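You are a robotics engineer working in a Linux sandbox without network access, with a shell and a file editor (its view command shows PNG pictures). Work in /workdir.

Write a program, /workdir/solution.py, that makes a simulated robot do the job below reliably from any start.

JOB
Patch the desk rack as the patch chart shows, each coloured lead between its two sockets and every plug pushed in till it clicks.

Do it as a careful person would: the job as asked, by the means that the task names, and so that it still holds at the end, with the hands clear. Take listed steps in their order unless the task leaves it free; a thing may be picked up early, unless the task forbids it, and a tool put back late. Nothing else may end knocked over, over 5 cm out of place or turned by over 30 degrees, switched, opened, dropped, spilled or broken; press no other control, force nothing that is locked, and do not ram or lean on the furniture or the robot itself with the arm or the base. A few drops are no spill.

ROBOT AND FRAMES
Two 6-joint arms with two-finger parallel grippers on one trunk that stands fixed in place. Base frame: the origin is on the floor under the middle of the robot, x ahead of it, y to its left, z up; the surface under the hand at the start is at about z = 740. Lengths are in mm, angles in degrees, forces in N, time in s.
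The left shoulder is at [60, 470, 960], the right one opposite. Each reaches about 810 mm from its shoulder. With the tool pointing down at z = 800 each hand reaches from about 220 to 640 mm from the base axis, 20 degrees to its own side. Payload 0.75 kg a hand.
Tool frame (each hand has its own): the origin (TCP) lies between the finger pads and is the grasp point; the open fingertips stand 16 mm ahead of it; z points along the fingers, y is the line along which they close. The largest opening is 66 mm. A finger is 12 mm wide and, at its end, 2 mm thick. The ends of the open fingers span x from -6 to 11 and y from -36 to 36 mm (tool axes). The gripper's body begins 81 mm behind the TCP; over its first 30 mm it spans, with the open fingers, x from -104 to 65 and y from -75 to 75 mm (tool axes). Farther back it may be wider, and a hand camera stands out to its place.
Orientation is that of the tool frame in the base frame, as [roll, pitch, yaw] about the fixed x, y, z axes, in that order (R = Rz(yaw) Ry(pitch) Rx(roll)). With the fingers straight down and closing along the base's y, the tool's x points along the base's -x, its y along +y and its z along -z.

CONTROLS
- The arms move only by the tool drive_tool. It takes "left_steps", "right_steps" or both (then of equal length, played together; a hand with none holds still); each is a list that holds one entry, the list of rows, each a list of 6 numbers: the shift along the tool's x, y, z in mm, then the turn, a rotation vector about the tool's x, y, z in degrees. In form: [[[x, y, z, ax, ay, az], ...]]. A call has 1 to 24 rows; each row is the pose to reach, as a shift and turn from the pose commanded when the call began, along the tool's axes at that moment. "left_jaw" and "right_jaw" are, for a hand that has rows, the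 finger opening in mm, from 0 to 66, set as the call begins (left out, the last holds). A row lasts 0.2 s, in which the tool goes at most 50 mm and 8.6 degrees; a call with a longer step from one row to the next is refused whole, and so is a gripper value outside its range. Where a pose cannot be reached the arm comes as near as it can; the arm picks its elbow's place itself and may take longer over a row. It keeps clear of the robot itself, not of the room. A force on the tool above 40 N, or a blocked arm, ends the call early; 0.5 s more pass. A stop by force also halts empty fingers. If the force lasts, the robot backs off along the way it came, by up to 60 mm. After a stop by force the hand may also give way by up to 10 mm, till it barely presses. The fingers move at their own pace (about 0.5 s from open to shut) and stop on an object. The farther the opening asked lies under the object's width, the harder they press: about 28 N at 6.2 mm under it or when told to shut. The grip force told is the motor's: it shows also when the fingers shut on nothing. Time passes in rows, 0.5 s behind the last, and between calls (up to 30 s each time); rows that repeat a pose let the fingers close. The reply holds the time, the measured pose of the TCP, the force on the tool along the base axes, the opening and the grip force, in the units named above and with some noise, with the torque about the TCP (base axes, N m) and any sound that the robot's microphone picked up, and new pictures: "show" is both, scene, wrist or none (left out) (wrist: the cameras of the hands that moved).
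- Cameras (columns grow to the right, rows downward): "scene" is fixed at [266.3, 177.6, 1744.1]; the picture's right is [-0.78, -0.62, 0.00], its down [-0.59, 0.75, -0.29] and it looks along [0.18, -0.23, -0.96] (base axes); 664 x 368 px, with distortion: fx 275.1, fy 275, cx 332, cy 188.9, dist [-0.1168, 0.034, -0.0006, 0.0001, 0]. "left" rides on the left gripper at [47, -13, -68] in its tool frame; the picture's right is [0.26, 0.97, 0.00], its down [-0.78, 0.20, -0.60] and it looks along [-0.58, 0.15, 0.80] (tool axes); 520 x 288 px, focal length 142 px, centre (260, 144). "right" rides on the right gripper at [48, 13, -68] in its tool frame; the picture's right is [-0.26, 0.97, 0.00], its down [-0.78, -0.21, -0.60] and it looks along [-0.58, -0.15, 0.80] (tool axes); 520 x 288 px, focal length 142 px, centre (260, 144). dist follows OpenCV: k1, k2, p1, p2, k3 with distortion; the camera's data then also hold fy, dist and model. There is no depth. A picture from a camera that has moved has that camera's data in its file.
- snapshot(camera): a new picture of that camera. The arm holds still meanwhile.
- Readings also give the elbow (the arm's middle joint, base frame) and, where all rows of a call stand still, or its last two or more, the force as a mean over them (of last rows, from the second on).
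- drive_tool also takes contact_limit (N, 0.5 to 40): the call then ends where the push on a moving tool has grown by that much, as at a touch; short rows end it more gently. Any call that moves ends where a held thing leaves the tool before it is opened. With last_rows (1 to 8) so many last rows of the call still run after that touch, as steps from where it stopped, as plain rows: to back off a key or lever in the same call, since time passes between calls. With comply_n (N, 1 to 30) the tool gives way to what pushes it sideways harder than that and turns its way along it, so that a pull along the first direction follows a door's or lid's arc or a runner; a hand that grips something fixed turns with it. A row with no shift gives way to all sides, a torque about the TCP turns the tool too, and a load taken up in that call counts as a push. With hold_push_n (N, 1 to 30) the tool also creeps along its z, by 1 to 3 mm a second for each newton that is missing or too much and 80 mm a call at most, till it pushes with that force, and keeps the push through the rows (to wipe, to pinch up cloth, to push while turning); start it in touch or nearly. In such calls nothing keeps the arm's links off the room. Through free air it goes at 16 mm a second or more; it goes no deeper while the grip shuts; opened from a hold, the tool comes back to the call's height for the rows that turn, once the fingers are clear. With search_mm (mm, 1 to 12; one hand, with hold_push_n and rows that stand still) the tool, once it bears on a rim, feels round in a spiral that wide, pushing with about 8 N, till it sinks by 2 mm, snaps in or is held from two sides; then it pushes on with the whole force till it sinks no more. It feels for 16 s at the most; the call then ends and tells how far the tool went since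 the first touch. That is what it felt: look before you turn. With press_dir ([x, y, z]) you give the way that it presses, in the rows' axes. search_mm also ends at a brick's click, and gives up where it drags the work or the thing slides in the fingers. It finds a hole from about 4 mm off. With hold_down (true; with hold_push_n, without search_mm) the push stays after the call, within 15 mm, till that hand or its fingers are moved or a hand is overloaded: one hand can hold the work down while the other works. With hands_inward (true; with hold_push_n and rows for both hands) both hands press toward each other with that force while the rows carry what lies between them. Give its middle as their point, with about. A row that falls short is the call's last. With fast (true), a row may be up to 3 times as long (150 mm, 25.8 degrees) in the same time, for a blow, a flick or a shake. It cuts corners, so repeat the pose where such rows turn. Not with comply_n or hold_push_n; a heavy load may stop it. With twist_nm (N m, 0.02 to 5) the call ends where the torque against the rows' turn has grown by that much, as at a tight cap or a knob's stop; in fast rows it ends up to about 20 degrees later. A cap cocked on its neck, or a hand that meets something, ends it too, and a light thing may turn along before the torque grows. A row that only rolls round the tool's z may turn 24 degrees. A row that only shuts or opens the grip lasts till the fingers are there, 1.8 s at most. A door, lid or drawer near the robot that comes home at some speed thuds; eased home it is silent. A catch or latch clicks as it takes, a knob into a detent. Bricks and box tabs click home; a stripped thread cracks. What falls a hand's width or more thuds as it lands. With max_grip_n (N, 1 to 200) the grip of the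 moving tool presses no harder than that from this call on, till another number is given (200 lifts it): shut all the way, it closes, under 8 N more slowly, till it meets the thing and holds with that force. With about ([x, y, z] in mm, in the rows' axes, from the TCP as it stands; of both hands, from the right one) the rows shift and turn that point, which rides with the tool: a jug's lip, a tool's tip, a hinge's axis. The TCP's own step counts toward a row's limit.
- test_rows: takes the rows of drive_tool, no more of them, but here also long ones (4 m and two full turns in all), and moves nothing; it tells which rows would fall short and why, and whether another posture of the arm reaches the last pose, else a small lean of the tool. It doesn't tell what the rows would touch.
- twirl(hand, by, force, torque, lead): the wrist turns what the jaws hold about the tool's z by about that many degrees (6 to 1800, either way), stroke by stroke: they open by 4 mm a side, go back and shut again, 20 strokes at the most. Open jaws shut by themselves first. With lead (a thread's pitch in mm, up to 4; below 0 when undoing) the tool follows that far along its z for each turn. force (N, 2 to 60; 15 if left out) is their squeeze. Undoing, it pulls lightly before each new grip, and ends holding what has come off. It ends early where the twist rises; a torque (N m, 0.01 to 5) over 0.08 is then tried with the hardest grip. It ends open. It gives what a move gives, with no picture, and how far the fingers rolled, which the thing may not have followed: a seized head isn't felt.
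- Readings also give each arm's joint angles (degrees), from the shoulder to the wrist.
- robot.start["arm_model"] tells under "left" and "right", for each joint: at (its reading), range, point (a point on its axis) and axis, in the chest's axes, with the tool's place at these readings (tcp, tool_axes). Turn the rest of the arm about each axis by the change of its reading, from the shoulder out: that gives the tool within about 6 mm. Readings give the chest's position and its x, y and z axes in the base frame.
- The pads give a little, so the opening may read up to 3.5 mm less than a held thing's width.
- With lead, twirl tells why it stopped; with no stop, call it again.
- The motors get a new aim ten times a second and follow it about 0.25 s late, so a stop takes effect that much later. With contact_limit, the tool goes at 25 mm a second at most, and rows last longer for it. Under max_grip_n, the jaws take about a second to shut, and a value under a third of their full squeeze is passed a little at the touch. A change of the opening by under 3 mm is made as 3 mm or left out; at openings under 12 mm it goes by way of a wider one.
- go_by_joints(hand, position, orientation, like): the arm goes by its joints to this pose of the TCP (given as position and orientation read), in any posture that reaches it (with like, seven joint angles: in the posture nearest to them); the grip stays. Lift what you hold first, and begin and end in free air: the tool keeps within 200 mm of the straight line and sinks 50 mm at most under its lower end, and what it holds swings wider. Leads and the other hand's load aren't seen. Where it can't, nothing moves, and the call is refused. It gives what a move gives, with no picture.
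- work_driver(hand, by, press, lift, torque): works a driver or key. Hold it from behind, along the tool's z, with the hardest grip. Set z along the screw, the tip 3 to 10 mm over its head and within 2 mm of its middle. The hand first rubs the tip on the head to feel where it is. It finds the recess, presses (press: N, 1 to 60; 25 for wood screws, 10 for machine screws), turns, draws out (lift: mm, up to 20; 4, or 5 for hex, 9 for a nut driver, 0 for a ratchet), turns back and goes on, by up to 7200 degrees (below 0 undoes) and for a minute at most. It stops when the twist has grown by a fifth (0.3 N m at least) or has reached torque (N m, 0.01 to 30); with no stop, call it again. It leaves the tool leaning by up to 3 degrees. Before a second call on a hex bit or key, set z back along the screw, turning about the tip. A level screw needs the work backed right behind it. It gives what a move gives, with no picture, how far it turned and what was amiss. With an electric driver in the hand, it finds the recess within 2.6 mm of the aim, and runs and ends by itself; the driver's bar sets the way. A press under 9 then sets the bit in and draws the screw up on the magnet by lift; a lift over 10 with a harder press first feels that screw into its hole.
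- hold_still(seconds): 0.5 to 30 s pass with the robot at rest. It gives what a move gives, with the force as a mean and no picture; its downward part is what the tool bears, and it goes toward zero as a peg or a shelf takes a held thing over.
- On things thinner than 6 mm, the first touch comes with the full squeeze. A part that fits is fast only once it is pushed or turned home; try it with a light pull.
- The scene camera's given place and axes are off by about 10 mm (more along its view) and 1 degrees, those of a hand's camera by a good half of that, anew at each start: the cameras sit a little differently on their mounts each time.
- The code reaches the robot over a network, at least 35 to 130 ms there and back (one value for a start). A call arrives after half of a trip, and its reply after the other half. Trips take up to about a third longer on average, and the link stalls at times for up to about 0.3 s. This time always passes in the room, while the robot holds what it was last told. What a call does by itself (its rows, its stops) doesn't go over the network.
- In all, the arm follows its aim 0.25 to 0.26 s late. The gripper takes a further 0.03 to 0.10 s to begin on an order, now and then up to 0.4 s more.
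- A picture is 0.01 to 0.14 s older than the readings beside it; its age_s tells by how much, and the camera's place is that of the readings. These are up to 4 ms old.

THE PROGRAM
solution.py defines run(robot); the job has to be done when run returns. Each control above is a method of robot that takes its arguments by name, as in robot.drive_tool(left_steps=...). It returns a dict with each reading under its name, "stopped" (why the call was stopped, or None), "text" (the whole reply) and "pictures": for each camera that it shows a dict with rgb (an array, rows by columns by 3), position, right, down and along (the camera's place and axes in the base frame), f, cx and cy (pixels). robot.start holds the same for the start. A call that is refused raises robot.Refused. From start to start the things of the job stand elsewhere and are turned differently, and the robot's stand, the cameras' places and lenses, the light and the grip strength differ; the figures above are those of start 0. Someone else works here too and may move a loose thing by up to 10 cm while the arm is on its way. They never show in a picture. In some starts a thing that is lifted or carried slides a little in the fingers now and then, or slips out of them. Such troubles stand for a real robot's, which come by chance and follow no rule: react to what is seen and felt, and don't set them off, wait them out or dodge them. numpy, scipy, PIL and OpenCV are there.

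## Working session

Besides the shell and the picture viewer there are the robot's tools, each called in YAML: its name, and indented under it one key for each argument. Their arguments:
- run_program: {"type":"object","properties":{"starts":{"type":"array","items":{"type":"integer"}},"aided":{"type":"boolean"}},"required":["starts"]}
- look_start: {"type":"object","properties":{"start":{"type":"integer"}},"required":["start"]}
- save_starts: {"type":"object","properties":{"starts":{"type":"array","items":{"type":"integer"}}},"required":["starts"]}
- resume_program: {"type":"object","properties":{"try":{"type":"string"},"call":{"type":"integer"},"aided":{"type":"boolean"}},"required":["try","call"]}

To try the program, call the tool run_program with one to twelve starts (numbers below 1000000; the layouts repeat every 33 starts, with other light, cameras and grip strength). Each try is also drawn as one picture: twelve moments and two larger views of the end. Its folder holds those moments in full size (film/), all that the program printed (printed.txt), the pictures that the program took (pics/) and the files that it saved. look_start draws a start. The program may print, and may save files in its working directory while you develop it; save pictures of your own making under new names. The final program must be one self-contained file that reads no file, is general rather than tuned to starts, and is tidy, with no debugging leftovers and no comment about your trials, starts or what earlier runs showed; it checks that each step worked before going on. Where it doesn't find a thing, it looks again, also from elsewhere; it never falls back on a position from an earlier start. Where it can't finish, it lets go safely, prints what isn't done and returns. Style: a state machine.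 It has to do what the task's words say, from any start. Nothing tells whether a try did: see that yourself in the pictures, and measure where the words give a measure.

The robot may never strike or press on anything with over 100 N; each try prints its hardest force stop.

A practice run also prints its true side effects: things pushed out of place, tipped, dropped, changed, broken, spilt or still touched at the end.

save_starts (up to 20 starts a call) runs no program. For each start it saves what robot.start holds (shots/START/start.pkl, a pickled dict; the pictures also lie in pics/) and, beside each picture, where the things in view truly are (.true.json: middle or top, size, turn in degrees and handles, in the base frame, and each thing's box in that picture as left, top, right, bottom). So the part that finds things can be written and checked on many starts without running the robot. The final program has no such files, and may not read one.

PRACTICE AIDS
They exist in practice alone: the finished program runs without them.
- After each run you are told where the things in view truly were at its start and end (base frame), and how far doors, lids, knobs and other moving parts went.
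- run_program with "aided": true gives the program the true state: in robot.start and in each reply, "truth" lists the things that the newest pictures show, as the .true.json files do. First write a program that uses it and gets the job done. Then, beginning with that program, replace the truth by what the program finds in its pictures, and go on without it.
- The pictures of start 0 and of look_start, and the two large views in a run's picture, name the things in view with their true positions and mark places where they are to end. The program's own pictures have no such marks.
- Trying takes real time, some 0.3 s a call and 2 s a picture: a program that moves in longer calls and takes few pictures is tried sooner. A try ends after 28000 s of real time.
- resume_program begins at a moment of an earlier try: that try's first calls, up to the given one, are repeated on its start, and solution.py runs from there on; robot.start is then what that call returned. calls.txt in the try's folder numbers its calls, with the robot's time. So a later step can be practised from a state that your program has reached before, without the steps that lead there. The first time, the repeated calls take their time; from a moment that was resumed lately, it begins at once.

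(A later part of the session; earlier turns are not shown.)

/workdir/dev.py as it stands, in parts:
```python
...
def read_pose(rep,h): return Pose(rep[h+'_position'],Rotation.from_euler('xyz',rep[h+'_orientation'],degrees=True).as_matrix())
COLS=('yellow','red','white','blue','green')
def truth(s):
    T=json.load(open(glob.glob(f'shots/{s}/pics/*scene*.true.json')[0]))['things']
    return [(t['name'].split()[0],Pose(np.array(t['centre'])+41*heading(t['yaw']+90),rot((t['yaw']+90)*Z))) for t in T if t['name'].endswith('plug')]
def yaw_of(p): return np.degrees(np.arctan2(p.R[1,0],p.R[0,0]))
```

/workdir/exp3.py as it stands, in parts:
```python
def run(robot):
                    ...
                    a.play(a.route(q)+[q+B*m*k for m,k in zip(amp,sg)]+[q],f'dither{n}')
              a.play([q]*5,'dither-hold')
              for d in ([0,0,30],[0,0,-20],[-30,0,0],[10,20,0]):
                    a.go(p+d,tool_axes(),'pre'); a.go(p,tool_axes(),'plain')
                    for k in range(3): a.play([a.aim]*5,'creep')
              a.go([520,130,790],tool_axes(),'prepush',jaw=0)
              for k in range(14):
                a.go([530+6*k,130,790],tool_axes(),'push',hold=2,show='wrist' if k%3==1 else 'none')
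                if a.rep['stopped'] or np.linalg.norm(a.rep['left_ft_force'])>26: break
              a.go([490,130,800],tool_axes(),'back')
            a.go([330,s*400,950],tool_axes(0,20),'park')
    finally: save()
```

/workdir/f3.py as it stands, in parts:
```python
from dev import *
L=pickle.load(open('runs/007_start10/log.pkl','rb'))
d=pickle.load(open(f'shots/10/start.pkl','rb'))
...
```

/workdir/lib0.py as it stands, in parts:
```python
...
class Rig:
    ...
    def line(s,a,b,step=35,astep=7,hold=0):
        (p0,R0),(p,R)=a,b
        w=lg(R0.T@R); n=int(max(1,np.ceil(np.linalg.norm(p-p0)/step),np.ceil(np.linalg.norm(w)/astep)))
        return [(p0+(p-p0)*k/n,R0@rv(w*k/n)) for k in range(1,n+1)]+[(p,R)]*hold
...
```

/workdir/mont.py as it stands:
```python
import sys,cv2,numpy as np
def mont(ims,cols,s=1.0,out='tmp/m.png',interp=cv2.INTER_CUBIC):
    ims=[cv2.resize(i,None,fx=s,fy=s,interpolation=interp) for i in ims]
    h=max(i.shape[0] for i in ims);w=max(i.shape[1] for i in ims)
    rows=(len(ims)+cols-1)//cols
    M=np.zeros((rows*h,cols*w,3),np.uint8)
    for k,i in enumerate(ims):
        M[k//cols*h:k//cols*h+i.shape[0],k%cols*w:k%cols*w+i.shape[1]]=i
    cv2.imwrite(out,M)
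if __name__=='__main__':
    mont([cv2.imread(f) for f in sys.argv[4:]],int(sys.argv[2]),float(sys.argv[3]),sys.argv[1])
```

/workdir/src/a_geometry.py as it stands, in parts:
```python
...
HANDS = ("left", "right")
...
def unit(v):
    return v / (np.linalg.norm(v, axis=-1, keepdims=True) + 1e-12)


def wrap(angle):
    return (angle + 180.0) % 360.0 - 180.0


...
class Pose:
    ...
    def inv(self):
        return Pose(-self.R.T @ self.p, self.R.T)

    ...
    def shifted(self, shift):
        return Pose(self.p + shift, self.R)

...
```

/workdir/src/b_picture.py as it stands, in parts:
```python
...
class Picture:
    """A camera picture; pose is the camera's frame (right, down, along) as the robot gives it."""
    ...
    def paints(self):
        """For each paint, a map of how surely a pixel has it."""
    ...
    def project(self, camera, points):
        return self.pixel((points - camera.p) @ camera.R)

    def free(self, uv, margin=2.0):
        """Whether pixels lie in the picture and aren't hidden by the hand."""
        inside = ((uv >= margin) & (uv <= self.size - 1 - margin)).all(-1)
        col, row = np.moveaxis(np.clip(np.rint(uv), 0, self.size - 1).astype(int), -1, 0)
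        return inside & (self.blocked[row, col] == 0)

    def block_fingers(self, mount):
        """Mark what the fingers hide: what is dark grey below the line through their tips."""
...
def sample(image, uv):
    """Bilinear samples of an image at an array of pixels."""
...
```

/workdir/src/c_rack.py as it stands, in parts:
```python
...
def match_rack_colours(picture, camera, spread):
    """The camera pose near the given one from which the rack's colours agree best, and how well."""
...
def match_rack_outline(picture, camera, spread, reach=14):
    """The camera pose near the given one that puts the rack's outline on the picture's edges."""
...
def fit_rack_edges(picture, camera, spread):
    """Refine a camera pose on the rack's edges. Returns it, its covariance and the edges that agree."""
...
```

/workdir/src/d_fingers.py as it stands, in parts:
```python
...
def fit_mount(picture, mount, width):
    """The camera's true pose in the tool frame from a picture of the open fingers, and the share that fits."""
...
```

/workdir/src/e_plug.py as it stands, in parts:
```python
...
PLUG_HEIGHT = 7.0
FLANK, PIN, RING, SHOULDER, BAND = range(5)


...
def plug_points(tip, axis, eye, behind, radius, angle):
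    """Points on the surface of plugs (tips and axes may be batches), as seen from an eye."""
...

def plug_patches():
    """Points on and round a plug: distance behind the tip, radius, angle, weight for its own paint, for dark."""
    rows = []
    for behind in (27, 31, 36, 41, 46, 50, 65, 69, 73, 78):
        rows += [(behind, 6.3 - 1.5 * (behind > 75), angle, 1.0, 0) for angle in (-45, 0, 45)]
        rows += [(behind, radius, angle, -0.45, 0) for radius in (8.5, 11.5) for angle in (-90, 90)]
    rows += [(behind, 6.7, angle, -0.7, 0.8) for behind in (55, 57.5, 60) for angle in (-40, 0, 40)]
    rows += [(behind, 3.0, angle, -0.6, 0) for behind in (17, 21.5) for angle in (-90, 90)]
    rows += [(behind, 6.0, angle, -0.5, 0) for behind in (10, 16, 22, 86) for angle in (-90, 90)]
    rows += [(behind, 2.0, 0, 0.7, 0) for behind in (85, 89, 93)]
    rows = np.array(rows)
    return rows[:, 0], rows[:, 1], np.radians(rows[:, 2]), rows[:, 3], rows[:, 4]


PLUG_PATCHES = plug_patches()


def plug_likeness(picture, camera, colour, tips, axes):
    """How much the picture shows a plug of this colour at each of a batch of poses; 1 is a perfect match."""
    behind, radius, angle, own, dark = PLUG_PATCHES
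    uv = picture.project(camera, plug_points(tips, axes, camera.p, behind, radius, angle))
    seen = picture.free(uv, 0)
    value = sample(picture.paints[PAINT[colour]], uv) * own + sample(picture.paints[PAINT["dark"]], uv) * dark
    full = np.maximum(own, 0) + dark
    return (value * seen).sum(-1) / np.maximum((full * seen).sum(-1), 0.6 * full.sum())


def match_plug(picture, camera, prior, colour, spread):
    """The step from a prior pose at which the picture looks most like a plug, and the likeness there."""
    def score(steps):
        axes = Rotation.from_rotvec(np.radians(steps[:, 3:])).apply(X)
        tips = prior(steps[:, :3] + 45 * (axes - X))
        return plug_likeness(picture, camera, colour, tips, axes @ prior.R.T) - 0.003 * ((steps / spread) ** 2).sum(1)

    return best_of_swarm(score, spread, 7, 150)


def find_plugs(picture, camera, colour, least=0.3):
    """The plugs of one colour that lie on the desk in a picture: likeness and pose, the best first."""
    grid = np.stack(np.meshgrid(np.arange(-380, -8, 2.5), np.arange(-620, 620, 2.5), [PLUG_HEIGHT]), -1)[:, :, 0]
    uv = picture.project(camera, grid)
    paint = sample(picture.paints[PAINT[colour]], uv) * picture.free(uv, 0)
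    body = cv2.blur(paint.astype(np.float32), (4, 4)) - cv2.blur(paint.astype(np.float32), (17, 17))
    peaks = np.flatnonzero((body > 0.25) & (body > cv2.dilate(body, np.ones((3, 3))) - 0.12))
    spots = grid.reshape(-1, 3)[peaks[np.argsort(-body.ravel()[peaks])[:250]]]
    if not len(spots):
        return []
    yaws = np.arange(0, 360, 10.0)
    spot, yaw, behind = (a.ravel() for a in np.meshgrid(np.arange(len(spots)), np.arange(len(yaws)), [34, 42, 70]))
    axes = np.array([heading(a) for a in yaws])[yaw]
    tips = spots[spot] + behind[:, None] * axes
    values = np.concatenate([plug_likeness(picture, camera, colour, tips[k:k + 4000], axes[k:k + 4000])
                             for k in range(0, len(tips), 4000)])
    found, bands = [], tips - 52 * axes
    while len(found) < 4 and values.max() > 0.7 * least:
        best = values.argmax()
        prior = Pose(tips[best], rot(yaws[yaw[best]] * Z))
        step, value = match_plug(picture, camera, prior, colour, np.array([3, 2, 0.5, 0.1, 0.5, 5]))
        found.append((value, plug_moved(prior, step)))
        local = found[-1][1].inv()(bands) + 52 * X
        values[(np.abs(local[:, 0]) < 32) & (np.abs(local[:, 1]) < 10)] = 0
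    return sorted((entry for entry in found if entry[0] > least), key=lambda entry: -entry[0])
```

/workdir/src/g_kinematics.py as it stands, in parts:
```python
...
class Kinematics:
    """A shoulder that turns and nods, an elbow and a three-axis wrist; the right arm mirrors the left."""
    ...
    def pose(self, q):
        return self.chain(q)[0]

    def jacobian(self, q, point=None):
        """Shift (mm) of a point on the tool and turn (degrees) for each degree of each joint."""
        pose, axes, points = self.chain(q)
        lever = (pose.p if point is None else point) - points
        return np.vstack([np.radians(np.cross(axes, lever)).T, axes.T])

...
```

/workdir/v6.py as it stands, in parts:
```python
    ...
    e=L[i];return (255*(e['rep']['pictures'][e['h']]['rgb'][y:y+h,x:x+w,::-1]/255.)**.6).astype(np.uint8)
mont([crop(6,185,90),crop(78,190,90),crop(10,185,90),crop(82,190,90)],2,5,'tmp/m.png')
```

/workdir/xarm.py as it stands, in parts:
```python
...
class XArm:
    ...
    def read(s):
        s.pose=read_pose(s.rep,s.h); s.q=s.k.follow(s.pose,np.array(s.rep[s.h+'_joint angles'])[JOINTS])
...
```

```bash
cd /workdir; cat > p3.py <<'E'
from dev import *
ims=[];out={};G=[];B=[]
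for s in range(33):
    d=pickle.load(open(f'shots/{s}/start.pkl','rb')); sc=Picture(d['pictures']['scene']); cam=pickle.load(open('tmp/org.pkl','rb'))[s][1]
    org=(sc.pose@cam.inv())([-100,0,0])+[100,0,0]; org[2]=738; T=truth(s)
    for h in HANDS:
        pic=Picture(d['pictures'][h]); given=read_pose(d,h).inv()@pic.pose; m,sh=fit_mount(pic,given,66); pic.block_fingers(m)
        cam0=(read_pose(d,h)@m).shifted(-org); sp=np.array([18,18,15,2.5,2.5,2.5])
        cam,v=match_rack_colours(pic,cam0,sp); cam=match_rack_outline(pic,cam,sp,8); cam,cov,n=fit_rack_edges(pic,cam,sp)
        F=[(c,)+f for c in COLS for f in find_plugs(pic,cam,c)]
        cand=[P([-41,0,0])-p([-41,0,0]) for c,val,p in F for n_,P in T if n_==c and abs(wrap(yaw_of(p)-yaw_of(P)))<10]
        if not cand: print(s,h,'none',n,v); continue
        o=max(cand,key=lambda a:sum(np.linalg.norm(a-b)<8 for b in cand)-np.linalg.norm(a-org)/100); txt=''
        for c,val,p in F:
            e=[(np.linalg.norm(P([-41,0,0])-p([-41,0,0])-o),wrap(yaw_of(p)-yaw_of(P))) for n_,P in T if n_==c]; e=min(e) if e else (99,0)
            ok=e[0]<12 and (abs(e[1])<12 or abs(e[1])>170); (G if ok else B).append(val)
            if ok or val>.4: txt+=f' {c[0]}{val*100:.0f}'+('' if e[0]<8 and abs(e[1])<12 else f'({e[0]:.0f},{e[1]:.0f})')
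        print(s,h[0],o[:2].round(),round(sh,2),round(v,2),n,txt); out[s,h]=(o,cam)
print(np.percentile(G,[5,25,50]),np.percentile(B,[50,75,95]))
pickle.dump(out,open('tmp/org2.pkl','wb'))
E
python p3.py
```

```text
0 l [554. -56.] 1.0 0.73 132  y45 r52 r47(30,-177) w76 w47(34,7) w46(611,-68) b68 b62(29,177) b49(59,-172) b45(27,26) g80 g78 g59(38,1) g58(39,1)
0 r [555. -58.] 0.99 0.75 167  y82 y80 y46(59,-174) y46(38,-3) r74 r71 r41(36,-4) w81 w80 w47(43,11) w46(33,11) b72 b71 b50(30,-7) b43(57,178) g65 g60
1 l [558.  42.] 0.96 0.76 149  y51 y49 r59(180,-52) r57 r53 r48(181,-85) w64 w52 w46(32,-7) w41(508,-77) b82 b78 b48(60,-175) b47(60,-173) g92 g88 g61(33,158) g58(59,-173)
1 r [548.  39.] 0.95 0.72 140  y66(23,-4) y66(25,-1) y53(47,-2) y47(52,-26) r68(12,-3) r67(16,-1) w50(9,-3) w47(644,96) w42(679,73) b68 b68 b43(59,179) b43(34,4) g62 g61
2 l [552. -55.] 0.91 0.71 124  y55(189,-67) y49(183,56) y40(193,-31) y39(12,7) r46 r41 w74 w72 w48(39,9) w46(38,-11) b71 b69 b50(61,171) b47(59,-173) g73 g72 g46(31,-11) g44(59,-175)
2 r [559. -62.] 0.99 0.7 164  y54 y50 r44 r41 w63 w57 w41(33,-8) w40(34,8) b62(26,180) b58 g51(27,179) g51 g41(6,146)
3 l [ 545. -125.] 0.96 0.65 160  y44(25,0) y44(24,1) w64(15,2) w46(512,-95) w41(492,-38) w41(42,-6) b60 b51(35,5) g74 g74 g44(57,-177) g43(63,167)
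3 r [ 554. -112.] 0.99 0.73 148  y60 y59 y49(54,-171) y44(60,-179) r73 r67 w74 w73 w43(35,11) w40(61,174) b74 b67 b42(64,-177) g57(30,178) g56
4 l [555. -11.] 0.96 0.72 189  y50 y40(34,164) r45 r44 w65 w64 w54(260,-113) w47(533,-109) b72 b68 b48(66,-171) b43(34,-8) g86 g84 g54(62,-170) g49(35,-12)
4 r [552.  -9.] 1.0 0.69 163  y62 y58 y42(63,-179) y40(11,-93) r47 r42(34,-174) w54 w52(21,-179) w47(114,-45) w45(39,4) b64 b62 g58 g55
5 l [556.  -6.] 0.96 0.76 128  y62(30,180) y61 r71 r66 r40(38,-9) w83 w82 w50(38,-12) w47(37,7) b97 b96 b50(64,180) b50(42,3) g60(1,-27) g58 g44(29,-64) g44(24,-111)
5 r [549.  -7.] 0.99 0.64 168  y60(8,1) y57(35,-10) y52(8,3) y41(37,-27) r60 r47(33,12) r47 w52 w45(44,-8) w44(259,-155) w43(205,177) b60 b58 g50 g50(36,176)
6 l [557. -12.] 0.94 0.71 134  y51(4,-172) y49(179,63) y39 r42 r40(174,-71) r37 w53 w52 w49(29,7) w45(568,149) b70 b65(26,180) b58(38,8) b44(58,177) g63 g57(29,4) g53(27,180) g53(43,5)
6 r [552.  -9.] 0.97 0.71 151  y69 y63 y51(65,173) y46(62,-171) r69 r68 w75 w73 w47(39,-9) w45(41,-10) b73 b70 b62(176,76) b54(179,94) g55(30,-180) g54(28,178)
7 l [559.  38.] 0.96 0.74 190  y77 y72 y41(33,-8) r73 r67 r41(34,7) w87 w85 w49(34,-8) w46(626,4) b87 b87 b52(57,167) b50(58,175) g87 g84 g50(59,-171) g49(29,-12)
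7 r [549.  46.] 0.97 0.74 150  y77(15,3) y76(14,1) y47(56,-169) y47(53,-176) r68 r67 w76 w71 w52(34,-8) w47(35,9) b72 b70 b45(63,-180) b43(62,-174) g60(9,-2) g44(69,169)
8 l [557.  42.] 0.93 0.71 139  y56(187,-82) y53 y50(176,53) y49 r44(28,176) r43(30,176) w66(425,-16) w61 w52 w51(39,6) b72 b65 b59(34,-2) b44(65,178) g73(14,-1) g66(11,-1) g49(64,179) g48(63,-174)
8 r [553.  39.] 0.97 0.7 156  y71 y66 y44(61,176) y44(64,-179) r60 r55 r46(34,4) w58 w55 w51(36,9) w46(34,-4) b67 b63 g54 g49(27,180)
9 l [505.  39.] 0.93 0.74 165  y67 y65 y42(63,179) y42(64,-171) r53 r52 w73 w72 w51(597,-178) w49(602,-148) b88 b87 b55(64,179) b53(64,175) g86(7,-178) g74(8,179) g56(34,49) g49(33,159)
9 r [500.  49.] 0.95 0.74 148  y63 y62 y49(36,-7) y48(33,9) r64 r52(24,164) r49(17,-172) r42(36,-10) w76 w74 w44(575,105) w44(577,77) b71 b69 b42(61,178) b40(34,8) g62(10,-178) g59(13,177) g51(45,43)
10 l [562. -15.] 0.95 0.72 125  y53 y52 y45(150,-45) y44(168,73) r70 r61 r48(35,-11) r42(184,7) w61(532,-157) w58(542,-180) w54(9,1) w47(42,3) b89(11,-4) b88(16,-2) b57(45,-7) b52(68,164) g69(26,-5) g65(22,-4) g57(45,8) g49(41,-10)
10 r [549.  -7.] 0.95 0.7 164  y49(18,2) y48(182,162) y47(16,3) w66 w65(32,-176) w43(509,87) w41(536,132) b70 b67 b43(62,171) g56 g55 g40(66,-175)
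11 l [556.  -8.] 0.95 0.7 158  y60 y53 r65 r61 w82 w76 w43(35,-8) w43(35,8) b98 b52(42,10) b42(107,-159) g94 g86 g59(6,31) g46(79,175)
11 r [553.  -9.] 1.0 0.74 132  r77 r74 r40(40,-5) w84 w79 w47(38,10) w42(39,-10) b91 b77 b55(37,-9) b48(32,7) g72 g63 g44(39,6)
12 l [508. -13.] 0.95 0.76 169  y52(35,3) y48 y47 r46 r43 w69 w65 w45(32,-8) w44(41,12) b79 b77 b50(59,-172) b47(60,-179) g81 g79 g51(32,-10) g47(59,-172)
12 r [506. -13.] 0.9 0.73 218  y42(8,-118) r85 r84 r50(38,-19) r47(60,176) w86 w84 w49(36,10) w48(35,-7) b85 b85 b46(33,8) b45(56,175) g80 g79 g46(33,7) g44(33,-8)
13 l [555.  -7.] 0.9 0.71 132  y54(35,165) y49(12,9) y44 r68 r64 r57(181,-24) r55(202,-171) w78 w46(34,-6) w43(522,-70) w42(552,-7) b84 b82 b53(56,171) b48(39,11) g81 g75 g54(55,-169) g51(57,169)
13 r [553.  -5.] 0.96 0.67 177  y60 y55(9,-176) y48(36,-8) y45(32,-171) r50 w57(604,96) w57 w46(567,69) w43(619,74) b59 b58 g54 g52(28,-178)
14 l [559. -11.] 0.95 0.75 221  y55(28,178) y54 y50(32,4) y42(33,37) r51 r50 w67 w65 w50(581,-102) w42(40,-6) b72 b71 b48(58,176) b48(58,179) g86 g84 g47(59,-171) g46(34,-10)
14 r [552. -13.] 0.96 0.73 146  y77(15,-0) y60(16,-28) y53(30,-159) r62 r61(10,-1) w68 w67 w56(594,97) w48(33,-7) b78 b71 b43(61,179) b42(60,179) g57 g55
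15 l [ 509. -111.] 0.96 0.77 162  y62 y61 y40(37,-9) r72 r68 r42(35,8) w87 w82 w45(32,-8) w42(640,-160) b88 b87 b54(59,-170) b53(33,-8) g88 g63(57,-179) g61(28,-171) g47(12,70)
15 r [ 507. -111.] 0.86 0.67 188  y72 y61 y47(2,-25) y45(2,-136) r73 r66 r55(57,179) r45(27,160) w70 w67 b77 b73 g55 g54
16 l [556.  -8.] 0.89 0.71 146  y68(26,-178) y56 r66 r58(34,179) r30(3,-170) w83 w57 w52(39,9) w48(39,-7) b75 b63 b49(60,177) b46(62,180) g91 g58(59,-173) g50(3,93) g48(28,33)
16 r [553.  -9.] 0.99 0.7 159  y60(25,180) y57(25,-179) y47(63,172) y44(54,-173) r58 r55 w66 w57(188,106) w57 w48(181,-92) b66 b64 b45(63,-172) g56 g41(35,169)
17 l [507. -55.] 0.9 0.81 146  y73 y72(9,-1) y47(35,9) y41(41,-8) r71 r70 r44(38,7) w89 w88 w50(628,-156) w49(37,9) b78 b68 b61(59,-179) b51(43,-11) g92 g89 g63(9,27) g54(33,-11)
17 r [499. -59.] 1.0 0.72 154  y83 y82 y59(45,7) y47(70,-165) r68 r68 w90 w84 w48(36,8) w45(165,-177) b77 b76 b54(59,-170) b45(40,-7) g68(10,-0) g64 g57(35,-0) g42(62,-179)
18 l [556.  -8.] 0.93 0.72 163  y59(26,-179) y58(25,-179) r67 r61 r47(160,45) w59 w52 w45(33,6) w43(512,-45) b78 b75 b50(61,-173) b49(62,172) g93 g90 g47(62,-170) g47(37,-12)
18 r [556. -14.] 0.99 0.75 160  y66 y51(33,-0) r89 r87 r62(35,-163) r57(34,-159) w80 w78 w46(35,1) w42(671,93) b73 b70 b51(32,-6) b44(35,-6) g73 g71
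19 l [558.  38.] 0.95 0.73 144  y60 y56 y49(136,-13) y44(188,-97) r43 r38 w66 w54(32,-175) w49(37,6) w42(8,106) b79(10,-178) b60(11,176) b59(34,47) b48(72,-4) g83(15,-0) g80(12,-0) g46(39,4) g42(62,169)
19 r [550.  48.] 0.96 0.73 162  y73(9,2) y71(8,1) y47(38,14) y40(39,-4) w53 w49(165,-41) w45(524,59) w42(506,18) b67(1,-179) b64(3,-180) b55(38,47) g53(26,-180) g49
20 l [562.  -4.] 0.97 0.65 126  r43(155,-135) w51(38,-25) w45(51,-31) w42(162,93) w41(191,132) b65 b53(36,-2) g61(13,-3) g57(8,173) g55(35,1) g51(32,177)
20 r [556. -15.] 0.95 0.76 155  y56(31,175) y48(4,-174) y44(35,-174) r85(2,177) r72(3,-179) r52(35,148) r51(26,-79) w81 w79 w48(113,-168) w47(37,6) b85 b83 b49(33,6) b44(34,-7) g65 g62
21 l [505.  91.] 0.93 0.7 222  y56 y49 r63 r58 w83 w80 w62(476,-16) w52(474,5) b93 b92 b46(62,169) b44(7,-48) g95 g91 g57(60,-175) g50(59,175)
21 r [501.  94.] 0.95 0.74 129  y75(13,1) y58(12,-1) y40(33,-5) r67 r62 w56 w46(37,-9) w44(560,90) w42(524,64) b79 b78 b46(30,7) b45(36,6) g77 g77 g42(63,175)
22 l [560.   0.] 0.95 0.7 144  y54(192,80) y51(152,-19) y48(190,-75) y40(17,2) r44(32,-179) r41(29,178) w72 w53 w50(31,2) w49(35,-8) b75 b75 b50(33,8) b47(61,-179) g70 g64 g52(64,-173) g49(33,-10)
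22 r [557.  -7.] 0.93 0.77 163  r89 r88 r56(61,174) r54(62,-177) w91 w91 w52(37,10) w49(37,-6) b88 b87 b48(33,-7) b45(133,-165) g90 g88 g47(61,-172) g45(63,180)
23 l [558. -61.] 0.89 0.7 146  y36 r53 r52 r45(199,46) r43(192,-5) w80 w77 w47(36,-9) w47(36,8) b82 b81 b51(65,168) b49(33,8) g86 g85 g52(30,-11) g51(9,38)
23 r [556. -59.] 0.99 0.69 147  y65 y53 y38(6,-171) r61 r51 w80 w74 w46(34,10) w45(44,-10) b70 b70 b41(33,-7) g61(18,-174) g54(26,177) g44(19,-155)
24 l [557.  40.] 0.99 0.71 150  y53 y50(179,-148) y50(146,-15) y44(182,-76) r38 w61 w58 w40(34,6) w40(34,-8) b70(11,-1) b64 b49(34,5) b44(41,-12) g86(21,1) g84(23,1) g42(19,62) g41(78,-177)
24 r [552.  42.] 0.94 0.6 144  y54(20,28) y52(15,13) y45(20,154) y41(30,38) r53 r47 w72 w59 w48(31,8) w48(40,-7) b69 b68 g47 g45(26,153)
25 l [554.  42.] 0.96 0.74 121  y50 r40 r38 w74 w71 w45(38,12) w45(37,-8) b87 b86 b55(38,-6) b52(63,-170) g64 g63 g59(62,-168) g48(56,176)
25 r [551.  41.] 0.96 0.7 149  y63 y53 r57 r57 w77 w75 w50(31,1) w46(40,-10) b64 b61 b45(61,177) b44(35,-8) g57 g56(31,180)
26 l [561. -11.] 0.93 0.72 160  y44(38,8) y37 r45 r42 w50 w43(570,-106) w42(39,9) b78 b76 b56(56,179) b49(54,171) g67 g63 g48(56,-171) g47(26,-8)
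26 r [557.  -9.] 0.99 0.76 131  y74 y50(3,-45) r83 r81 r46(35,9) r42(58,177) w89 w84 w50(34,-5) w49(31,11) b82 b80 b51(29,8) b49(58,175) g80 g71 g46(30,-6) g44(57,179)
27 l [558.  -8.] 0.91 0.75 136  y60 y59 y46(34,1) r61 r51 w56 w55 w50(34,-6) w48(33,8) b77 b74 b60(40,8) b49(28,7) g67 g60 g52(30,-9) g52(33,30)
27 r [556.  -6.] 0.99 0.72 181  y70 y65 y47(59,-167) y46(57,180) r64 r57 r41(37,-4) w75 w71 w52(207,157) w49(44,-10) b69 b68 b59(202,-143) b52(172,-83) g56(28,-179)
28 l [561. -10.] 0.95 0.7 136  y41 y40 r46 r44(189,69) r44(183,72) r44 w67 w52 w48(35,-11) w44(551,-101) b84 b83(14,-3) b53(69,-175) b49(40,-13) g73(23,-2) g72(19,-2) g50(39,-11) g46(43,1)
28 r [550.  -3.] 0.99 0.71 161  y59 y52(8,4) r65 r63 w79 w72 w53(546,94) w48(573,110) b80 b73 b43(60,-180) g63(10,-1) g62(34,-179) g45(37,-9) g42(156,-178)
29 l [553.  -4.] 0.89 0.64 114  y62(33,179) y57(30,179) y46(29,153) y42(23,30) r56 r54 w64 w49(582,-86) w49(11,17) w47(34,6) b87 b84 b54(33,8) b50(60,-178) g96 g79 g72(7,15) g58(38,10)
29 r [554. -16.] 0.99 0.73 151  y75 y70 y51(35,-2) y48(40,11) r71 r56 r43(37,-6) w59 w58 w45(13,-11) w43(577,129) b68 b66 b54(61,172) b43(187,-94) g59(33,-180) g57
30 l [507.  -9.] 0.97 0.76 179  y58 y57 r68 r60 w83 w77 w49(35,-9) w48(35,7) b90 b89 b54(38,-9) b50(38,6) g93 g91 g49(63,-169) g47(63,-179)
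30 r [506. -12.] 0.99 0.79 115  r84 r57 r56(35,-4) r45(62,145) w95 w92 w51(37,9) w49(37,-7) b92 b92 b49(62,-172) b47(62,173) g88 g84 g48(38,8) g46(38,-9)
31 l [556. -12.] 0.94 0.7 154  w50(31,176) w48(20,-176) w45(22,3) w42(176,63) b65 b61 b41(30,6) g71 g69 g40(35,-10)
31 r [549. -15.] 0.95 0.71 144  y51(23,-1) y44(25,138) y43(25,6) r67(22,-0) r64(17,0) r52(48,1) r45(42,18) w48(565,91) w47(567,162) w42(189,25) w40(561,70) b73 b73 b43(60,178) b42(57,174) g65 g64 g41(62,178)
32 l [550.  33.] 0.99 0.69 170  y56(33,180) y53(189,-95) y52(31,-177) y51(178,66) r32 w50 w44(576,-73) w44(40,-11) b77 b76 b57(37,3) b51(34,7) g67 g64 g50(36,2) g41(61,175)
32 r [550.  36.] 1.0 0.73 172  y59(23,-1) y54(39,174) y49(185,-97) y41(169,77) r56(18,4) r55(19,2) r48(43,14) r45(43,9) w43(602,117) w42(543,106) w42(575,135) w41(557,72) b67 b64 b40(59,178) g54(26,178) g53
[0.45 0.58 0.68] [0.45 0.5  0.61]
```

```bash
cd /workdir; python - <<'E'
s=open('src/e_plug.py').read()
a=s.index('def plug_patches');b=s.index('def match_plug(')
s=s[:a]+'''def plug_patches():
    """Points on and round a plug: distance behind the tip, radius, angle, weight of its paint there, and part."""
    rows = []
    for behind in (27, 31, 36, 41, 46, 50, 65, 69, 73, 78):
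        part = BY_BAND if 45 < behind < 70 else BODY
        rows += [(behind, 6.3 - 1.5 * (behind > 75), angle, 1.0, part) for angle in (-45, 0, 45)]
        rows += [(behind, radius, angle, -0.45, BESIDE) for radius in (8.5, 11.5) for angle in (-90, 90)]
    rows += [(behind, 6.7, angle, -0.4, ON_BAND) for behind in (55.5, 57.5, 59.5) for angle in (-35, 0, 35)]
    rows += [(behind, 6.0, angle, -0.5, BESIDE) for behind in (10, 16, 22, 86) for angle in (-90, 90)]
    rows += [(behind, 2.0, angle, -0.3, NOSE) for behind in (6, 11, 16, 21) for angle in (-90, 90)]
    rows += [(behind, 2.0, 0, 0.7, BODY) for behind in (85, 89, 93)]
    rows = np.array(rows)
    return rows[:, 0], rows[:, 1], np.radians(rows[:, 2]), rows[:, 3], rows[:, 4]


PLUG_PATCHES = plug_patches()


def plug_likeness(picture, camera, colour, tips, axes):
    """How much the picture shows a plug of this colour at each of a batch of poses; 1 is a perfect match."""
    behind, radius, angle, weight, part = PLUG_PATCHES
    uv = picture.project(camera, plug_points(tips, axes, camera.p, behind, radius, angle))
    seen = picture.free(uv, 0)
    paint = sample(picture.paints[PAINT[colour]], uv)
    light = sample(picture.rgb, uv) @ unit(np.array(PAINTS[colour][0], np.float32))

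    def mean(values, which):
        return (values * seen)[:, part == which].sum(1) / np.maximum(seen[:, part == which].sum(1), 1)

    full = np.maximum(weight, 0)
    shape = (paint * weight * seen).sum(1) / np.maximum(seen @ full, 0.6 * full.sum())
    band = np.clip(1 - mean(light, ON_BAND) / (mean(light, BY_BAND) + 1), 0, 1)
    band = np.where(seen[:, part == ON_BAND].sum(1) > 2, 0.25 + 0.75 * np.tanh(band / 0.4), 0.75)
    return shape * band * (1 - (0.25 if colour == "white" else 0.5) * mean(paint, NOSE))


'''+s[b:]
s=s.replace("FLANK, PIN, RING, SHOULDER, BAND = range(5)","FLANK, PIN, RING, SHOULDER, BAND = range(5)\nBODY, BY_BAND, ON_BAND, BESIDE, NOSE = range(5)")
s=s.replace("least=0.3)","least=0.25)")
open('src/e_plug.py','w').write(s)
E
cat > p4.py <<'E'
from dev import *
O=pickle.load(open('tmp/org2.pkl','rb')); O1=pickle.load(open('tmp/org.pkl','rb'));R=[];R2=[]
for s in range(33):
    d=pickle.load(open(f'shots/{s}/start.pkl','rb')); T=truth(s)
    for h in HANDS+('scene',):
        pic=Picture(d['pictures'][h]); o=(O[s,'left'][0]+O[s,'right'][0])/2; cam=O1[s][1] if h=='scene' else O[s,h][1]
        if h!='scene': pic.block_fingers(fit_mount(pic,read_pose(d,h).inv()@pic.pose,66)[0]);o=O[s,h][0]
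        for c in COLS:
            for val,p in find_plugs(pic,cam,c):
                e=[(np.linalg.norm(P([-50,0,0])-p([-50,0,0])-o),wrap(yaw_of(p)-yaw_of(P)+180*((s,c) in((9,'green'),(19,'blue'),(20,'red'))))) for n_,P in T if n_==c]; e=min(e) if e else (99,0)
                kind=0 if e[0]<27 and abs(e[1])<14 else 1 if e[0]<27 and abs(e[1])>160 else 2
                R.append((h=='scene',COLS.index(c),kind,val,np.linalg.norm(p([-50,0,0])-cam.p),s,h=='left'))
R=np.array(R)
for sc in (0,1):
  for c in range(5):
    r=R[(R[:,0]==sc)&(R[:,1]==c)]; print(sc,COLS[c],*[f'{(r[:,2]==k).sum()} {np.percentile(np.r_[r[r[:,2]==k,3]] if (r[:,2]==k).any() else 0,[10,50,90,100])}' for k in range(3)])
print(R[(R[:,0]==0)&(R[:,2]>0)&(R[:,3]>.42)][:,1:])
E
python p4.py
```

```text
0 yellow 101 [0.44 0.68 0.88 0.94] 16 [0.38 0.59 0.67 0.74] 109 [0.27 0.33 0.45 0.62]
0 red 119 [0.45 0.67 0.84 0.95] 11 [0.32 0.45 0.68 0.9 ] 52 [0.26 0.33 0.48 0.82]
0 white 119 [0.48 0.76 0.87 0.92] 3 [0.37 0.41 0.49 0.51] 142 [0.32 0.38 0.46 0.52]
0 blue 128 [0.64 0.79 0.91 0.95] 6 [0.45 0.49 0.51 0.53] 91 [0.27 0.32 0.43 0.54]
0 green 127 [0.59 0.78 0.92 0.94] 14 [0.37 0.46 0.62 0.64] 78 [0.28 0.33 0.51 0.6 ]
1 yellow 48 [0.35 0.61 0.71 0.82] 10 [0.36 0.55 0.64 0.68] 19 [0.26 0.27 0.3  0.31]
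1 red 39 [0.32 0.46 0.58 0.65] 4 [0.33 0.42 0.52 0.56] 5 [0.27 0.29 0.44 0.51]
1 white 53 [0.39 0.63 0.72 0.78] 2 [0.29 0.31 0.34 0.35] 74 [0.29 0.34 0.38 0.41]
1 blue 52 [0.57 0.66 0.76 0.81] 3 [0.3  0.35 0.55 0.6 ] 2 [0.27 0.27 0.28 0.28]
1 green 54 [0.61 0.69 0.79 0.85] 5 [0.31 0.53 0.69 0.73] 4 [0.25 0.25 0.29 0.3 ]
[[  2.     2.     0.42 354.87   0.     1.  ]
 [  3.     2.     0.47 436.55   0.     1.  ]
 [  3.     2.     0.43 475.97   0.     1.  ]
 [  4.     2.     0.51 576.15   0.     1.  ]
 [  4.     2.     0.5  540.85   0.     1.  ]
 [  2.     2.     0.5  388.53   0.     0.  ]
 [  2.     2.     0.48 392.79   0.     0.  ]
 [  1.     2.     0.48 368.82   1.     1.  ]
 [  1.     2.     0.43 372.25   1.     1.  ]
 [  4.     2.     0.6  636.73   1.     1.  ]
 [  4.     2.     0.57 645.6    1.     1.  ]
 [  0.     2.     0.5  544.39   1.     0.  ]
 [  2.     2.     0.45 453.21   2.     1.  ]
 [  2.     2.     0.44 482.26   2.     1.  ]
 [  4.     1.     0.46 567.9    2.     1.  ]
 [  2.     2.     0.44 477.15   4.     0.  ]
 [  0.     1.     0.74 342.01   5.     1.  ]
 [  2.     2.     0.52 376.27   5.     1.  ]
 [  2.     2.     0.43 372.67   5.     1.  ]
 [  4.     2.     0.43 530.91   5.     1.  ]
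 [  4.     2.     0.43 516.79   5.     1.  ]
 [  0.     2.     0.54 593.6    5.     0.  ]
 [  1.     2.     0.43 536.08   5.     0.  ]
 [  0.     2.     0.45 520.38   6.     1.  ]
 [  4.     2.     0.42 621.13   6.     1.  ]
 [  2.     2.     0.47 433.79   6.     0.  ]
 [  2.     2.     0.43 413.85   6.     0.  ]
 [  3.     2.     0.44 355.56   6.     0.  ]
 [  3.     2.     0.43 357.05   6.     0.  ]
 [  4.     1.     0.62 420.04   6.     0.  ]
 [  4.     1.     0.6  431.92   6.     0.  ]
 [  3.     1.     0.49 532.58   7.     1.  ]
 [  1.     1.     0.47 433.02   7.     0.  ]
 [  2.     2.     0.48 399.32   7.     0.  ]
 [  2.     2.     0.43 400.63   7.     0.  ]
 [  1.     1.     0.51 431.21   8.     1.  ]
 [  1.     1.     0.45 425.71   8.     1.  ]
 [  2.     2.     0.48 489.9    8.     1.  ]
 [  3.     2.     0.54 516.96   8.     1.  ]
 [  3.     2.     0.44 513.04   8.     1.  ]
 [  3.     1.     0.53 375.43   8.     0.  ]
 [  4.     2.     0.51 535.16   9.     1.  ]
 [  4.     2.     0.49 525.67   9.     1.  ]
 [  1.     2.     0.43 393.68  10.     1.  ]
 [  3.     2.     0.52 477.16  10.     1.  ]
 [  0.     2.     0.44 542.24  10.     0.  ]
 [  0.     1.     0.42 451.6   11.     1.  ]
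 [  2.     2.     0.48 394.99  11.     0.  ]
 [  2.     2.     0.45 412.14  12.     1.  ]
 [  2.     2.     0.43 428.71  12.     1.  ]
 [  4.     1.     0.44 557.6   12.     1.  ]
 [  0.     1.     0.5  412.53  13.     1.  ]
 [  1.     2.     0.48 324.06  13.     1.  ]
 [  1.     2.     0.45 326.55  13.     1.  ]
 [  0.     2.     0.51 587.58  13.     0.  ]
 [  4.     1.     0.6  450.43  13.     0.  ]
 [  0.     2.     0.49 487.64  14.     1.  ]
 [  0.     2.     0.44 487.98  14.     1.  ]
 [  2.     2.     0.44 440.97  14.     1.  ]
 [  0.     2.     0.62 576.69  14.     0.  ]
 [  0.     2.     0.52 589.75  14.     0.  ]
 [  0.     2.     0.51 585.61  14.     0.  ]
 [  2.     2.     0.44 416.04  14.     0.  ]
 [  2.     2.     0.43 439.17  14.     0.  ]
 [  3.     1.     0.49 457.48  15.     1.  ]
 [  4.     2.     0.5  506.51  15.     1.  ]
 [  4.     2.     0.42 517.45  15.     1.  ]
 [  0.     1.     0.6  608.82  15.     0.  ]
 [  0.     2.     0.48 612.94  15.     0.  ]
 [  1.     2.     0.5  473.39  15.     0.  ]
 [  0.     1.     0.65 384.46  16.     1.  ]
 [  2.     2.     0.43 432.15  16.     0.  ]
 [  4.     2.     0.6  601.07  17.     1.  ]
 [  0.     2.     0.51 520.75  17.     0.  ]
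 [  0.     2.     0.42 524.58  17.     0.  ]
 [  0.     1.     0.64 412.16  18.     1.  ]
 [  0.     1.     0.64 417.64  18.     1.  ]
 [  2.     1.     0.51 391.74  18.     1.  ]
 [  4.     1.     0.5  536.78  18.     1.  ]
 [  1.     1.     0.68 500.92  18.     0.  ]
 [  1.     2.     0.45 463.18  18.     0.  ]
 [  2.     2.     0.44 498.86  19.     1.  ]
 [  3.     2.     0.49 534.59  19.     1.  ]
 [  4.     1.     0.45 591.79  19.     1.  ]
 [  2.     2.     0.46 608.48  19.     0.  ]
 [  2.     2.     0.43 515.88  20.     1.  ]
 [  3.     2.     0.5  579.14  20.     1.  ]
 [  0.     1.     0.69 602.34  20.     0.  ]
 [  0.     1.     0.54 596.74  20.     0.  ]
 [  1.     2.     0.82 504.61  20.     0.  ]
 [  1.     2.     0.62 499.41  20.     0.  ]
 [  1.     2.     0.6  508.64  20.     0.  ]
 [  2.     2.     0.47 519.1   21.     1.  ]
 [  2.     2.     0.44 514.85  21.     1.  ]
 [  4.     2.     0.52 576.84  21.     1.  ]
 [  4.     2.     0.46 538.95  21.     1.  ]
 [  4.     1.     0.47 401.05  21.     0.  ]
 [  2.     2.     0.45 499.45  22.     1.  ]
 [  1.     1.     0.9  493.52  22.     0.  ]
 [  1.     2.     0.49 457.07  22.     0.  ]
 [  1.     2.     0.45 488.29  22.     0.  ]
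 [  2.     2.     0.44 362.18  23.     1.  ]
 [  2.     2.     0.42 383.56  23.     1.  ]
 [  3.     1.     0.45 462.89  23.     1.  ]
 [  4.     2.     0.47 613.2   23.     1.  ]
 [  0.     1.     0.51 611.67  23.     0.  ]
 [  2.     2.     0.43 417.13  23.     0.  ]
 [  4.     2.     0.45 629.29  24.     1.  ]
 [  0.     1.     0.5  449.33  24.     0.  ]
 [  0.     2.     0.46 482.35  24.     0.  ]
 [  2.     2.     0.47 394.21  24.     0.  ]
 [  4.     2.     0.44 368.    24.     0.  ]
 [  2.     2.     0.43 398.5   25.     1.  ]
 [  4.     2.     0.54 589.35  25.     1.  ]
 [  2.     2.     0.46 417.55  25.     0.  ]
 [  2.     2.     0.44 439.68  25.     0.  ]
 [  4.     1.     0.64 417.51  25.     0.  ]
 [  0.     2.     0.43 557.27  26.     0.  ]
 [  0.     2.     0.43 532.37  26.     0.  ]
 [  1.     1.     0.52 442.04  26.     0.  ]
 [  2.     2.     0.49 383.99  26.     0.  ]
 [  2.     2.     0.46 422.28  26.     0.  ]
 [  0.     2.     0.43 463.62  27.     1.  ]
 [  2.     2.     0.43 449.75  27.     1.  ]
 [  3.     2.     0.46 496.25  27.     1.  ]
 [  4.     2.     0.5  667.05  27.     1.  ]
 [  4.     2.     0.47 656.67  27.     1.  ]
 [  2.     2.     0.51 423.17  27.     0.  ]
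 [  3.     1.     0.48 542.76  28.     1.  ]
 [  0.     1.     0.64 385.52  29.     1.  ]
 [  0.     2.     0.58 404.67  29.     1.  ]
 [  3.     1.     0.45 434.    29.     1.  ]
 [  4.     2.     0.56 544.58  29.     1.  ]
 [  4.     2.     0.56 557.18  29.     1.  ]
 [  2.     2.     0.52 422.83  30.     1.  ]
 [  2.     2.     0.48 366.7   30.     0.  ]
 [  4.     1.     0.5  361.31  30.     0.  ]
 [  1.     2.     0.45 471.43  31.     0.  ]
 [  2.     2.     0.43 640.53  31.     0.  ]
 [  0.     1.     0.62 455.05  32.     1.  ]
 [  0.     1.     0.58 448.23  32.     1.  ]
 [  2.     2.     0.48 508.6   32.     1.  ]
 [  0.     2.     0.45 507.71  32.     0.  ]
 [  0.     2.     0.42 486.49  32.     0.  ]]
```

```bash
cd /workdir; cat > k7.py <<'E'
from dev import *
import matplotlib; matplotlib.use('Agg'); import matplotlib.pyplot as plt
L=pickle.load(open('runs/007_start10/log.pkl','rb')); st=L[0]['rep']
f,ax=plt.subplots(2,6,figsize=(16,6))
for r,h in enumerate(HANDS):
    k=Kinematics(st,h);T=[];D=[];C=[]
    for e in L[1:]:
        if e['h']!=h: continue
        J=k.jacobian(e['q']); J[:3]*=180/np.pi/1000
        T.append(J.T@np.r_[e['rep'][h+'_ft_force'],e['rep'][h+'_moment']]); D.append(e['aim']-e['q']);C.append('r' if e['tag']=='push' else 'g' if 'dither' in e['tag'] else 'b')
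    T=np.array(T);D=np.array(D)
    for i in range(6): ax[r,i].scatter(D[:,i],T[:,i],c=C,s=8);ax[r,i].grid(); p=np.polyfit(D[:,i],T[:,i],1); ax[r,i].set_title(f'{p[0]:.2f} {p[1]:.2f}')
plt.tight_layout();plt.savefig('tmp/m.png',dpi=90)
E
python k7.py
```

```text
Traceback (most recent call last):
  File "/workdir/k7.py", line 2, in <module>
    import matplotlib; matplotlib.use('Agg'); import matplotlib.pyplot as plt
    ^^^^^^^^^^^^^^^^^
ModuleNotFoundError: No module named 'matplotlib'
```

View /workdir/tmp/m.png

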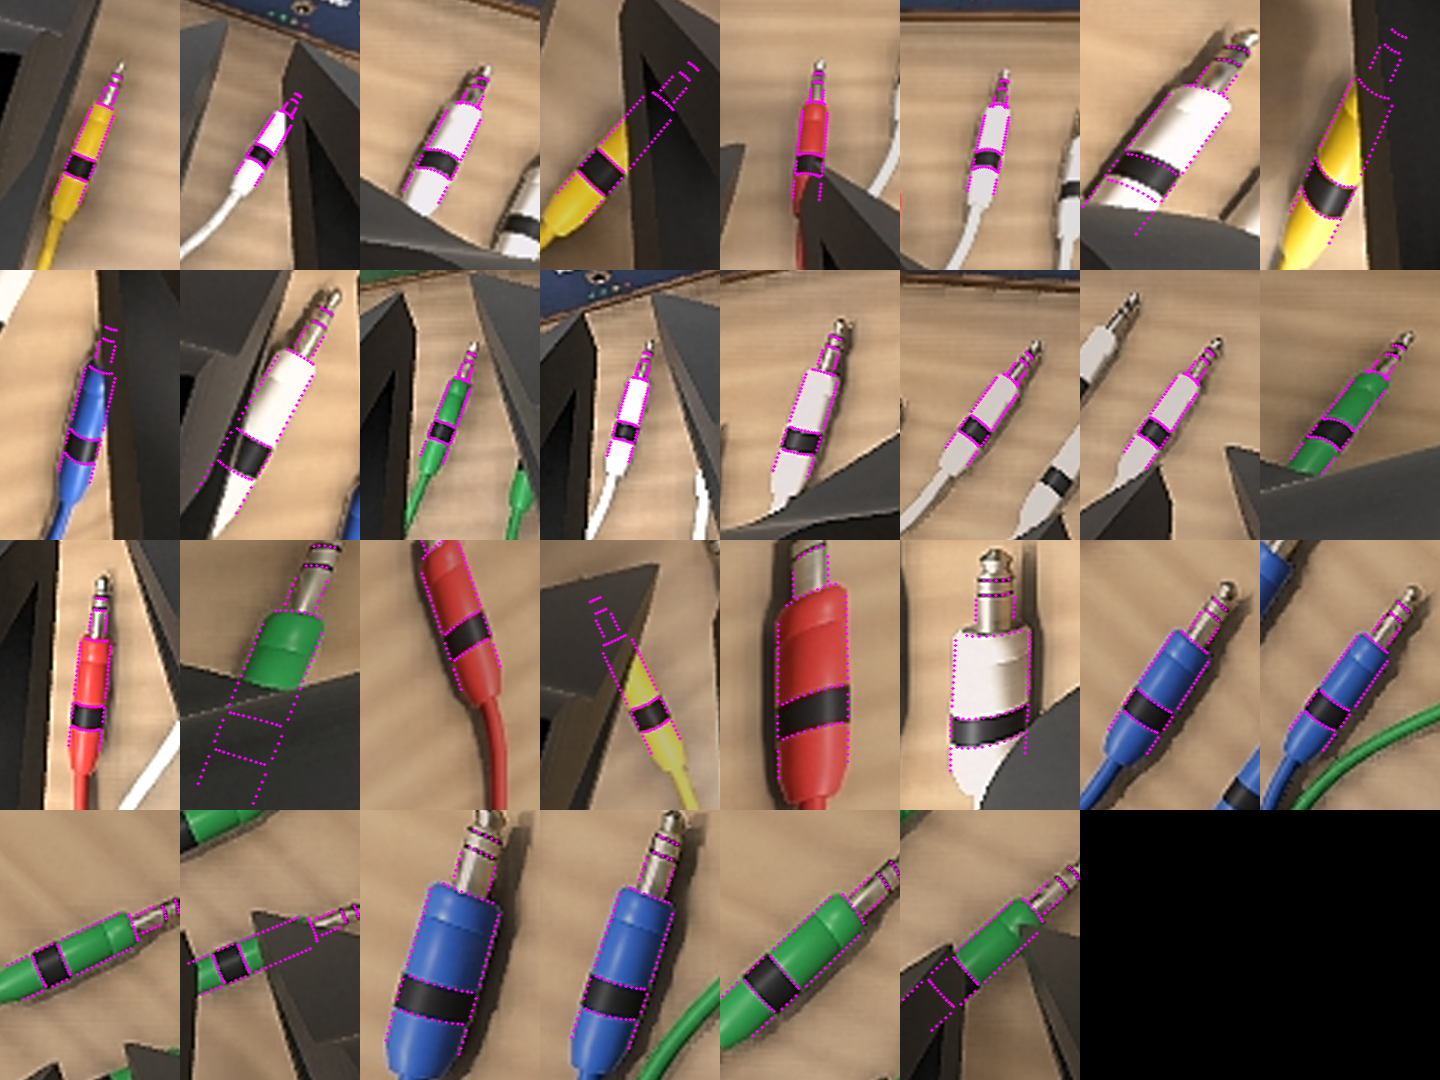

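```bash
cd /workdir; cat >> dev.py <<'E'
def scatter(x,y,c=None,title='',w=250,h=250):
    im=np.full((h,w,3),255,np.uint8); x=np.array(x);y=np.array(y); x0,x1,y0,y1=x.min(),x.max(),y.min(),y.max()
    f=lambda a,b:(int(10+(a-x0)/(x1-x0+1e-9)*(w-20)),int(h-10-(b-y0)/(y1-y0+1e-9)*(h-45)))
    cv2.line(im,f(0,y0),f(0,y1),(200,200,200));cv2.line(im,f(x0,0),f(x1,0),(200,200,200))
    for k in range(len(x)): cv2.circle(im,f(x[k],y[k]),2,{'r':(0,0,255),'g':(0,160,0),'b':(255,0,0)}[c[k] if c is not None else 'b'],-1)
    cv2.putText(im,title,(2,11),0,.4,0);cv2.putText(im,f'x {x0:.2f}..{x1:.2f} y {y0:.2f}..{y1:.2f}',(2,25),0,.4,0);cv2.rectangle(im,(0,0),(w-1,h-1),0);return im
E
cat > k7.py <<'E'
from dev import *
L=pickle.load(open('runs/007_start10/log.pkl','rb')); st=L[0]['rep'];ims=[]
for r,h in enumerate(HANDS):
    k=Kinematics(st,h);T=[];D=[];C=[]
    for e in L[1:]:
        if e['h']!=h: continue
        J=k.jacobian(e['q']); J[:3]*=180/np.pi/1000
        T.append(J.T@np.r_[e['rep'][h+'_ft_force'],e['rep'][h+'_moment']]); D.append(e['aim']-e['q']);C.append('r' if e['tag']=='push' else 'g' if 'dither' in e['tag'] else 'b')
    T=np.array(T);D=np.array(D)
    for i in range(6): p=np.polyfit(D[:,i],T[:,i],1); ims.append(scatter(D[:,i],T[:,i],C,f'{p[0]:.2f} {p[1]:.2f}'))
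mont(ims,6,1)
E
python k7.py
```

```text
(no output)
```

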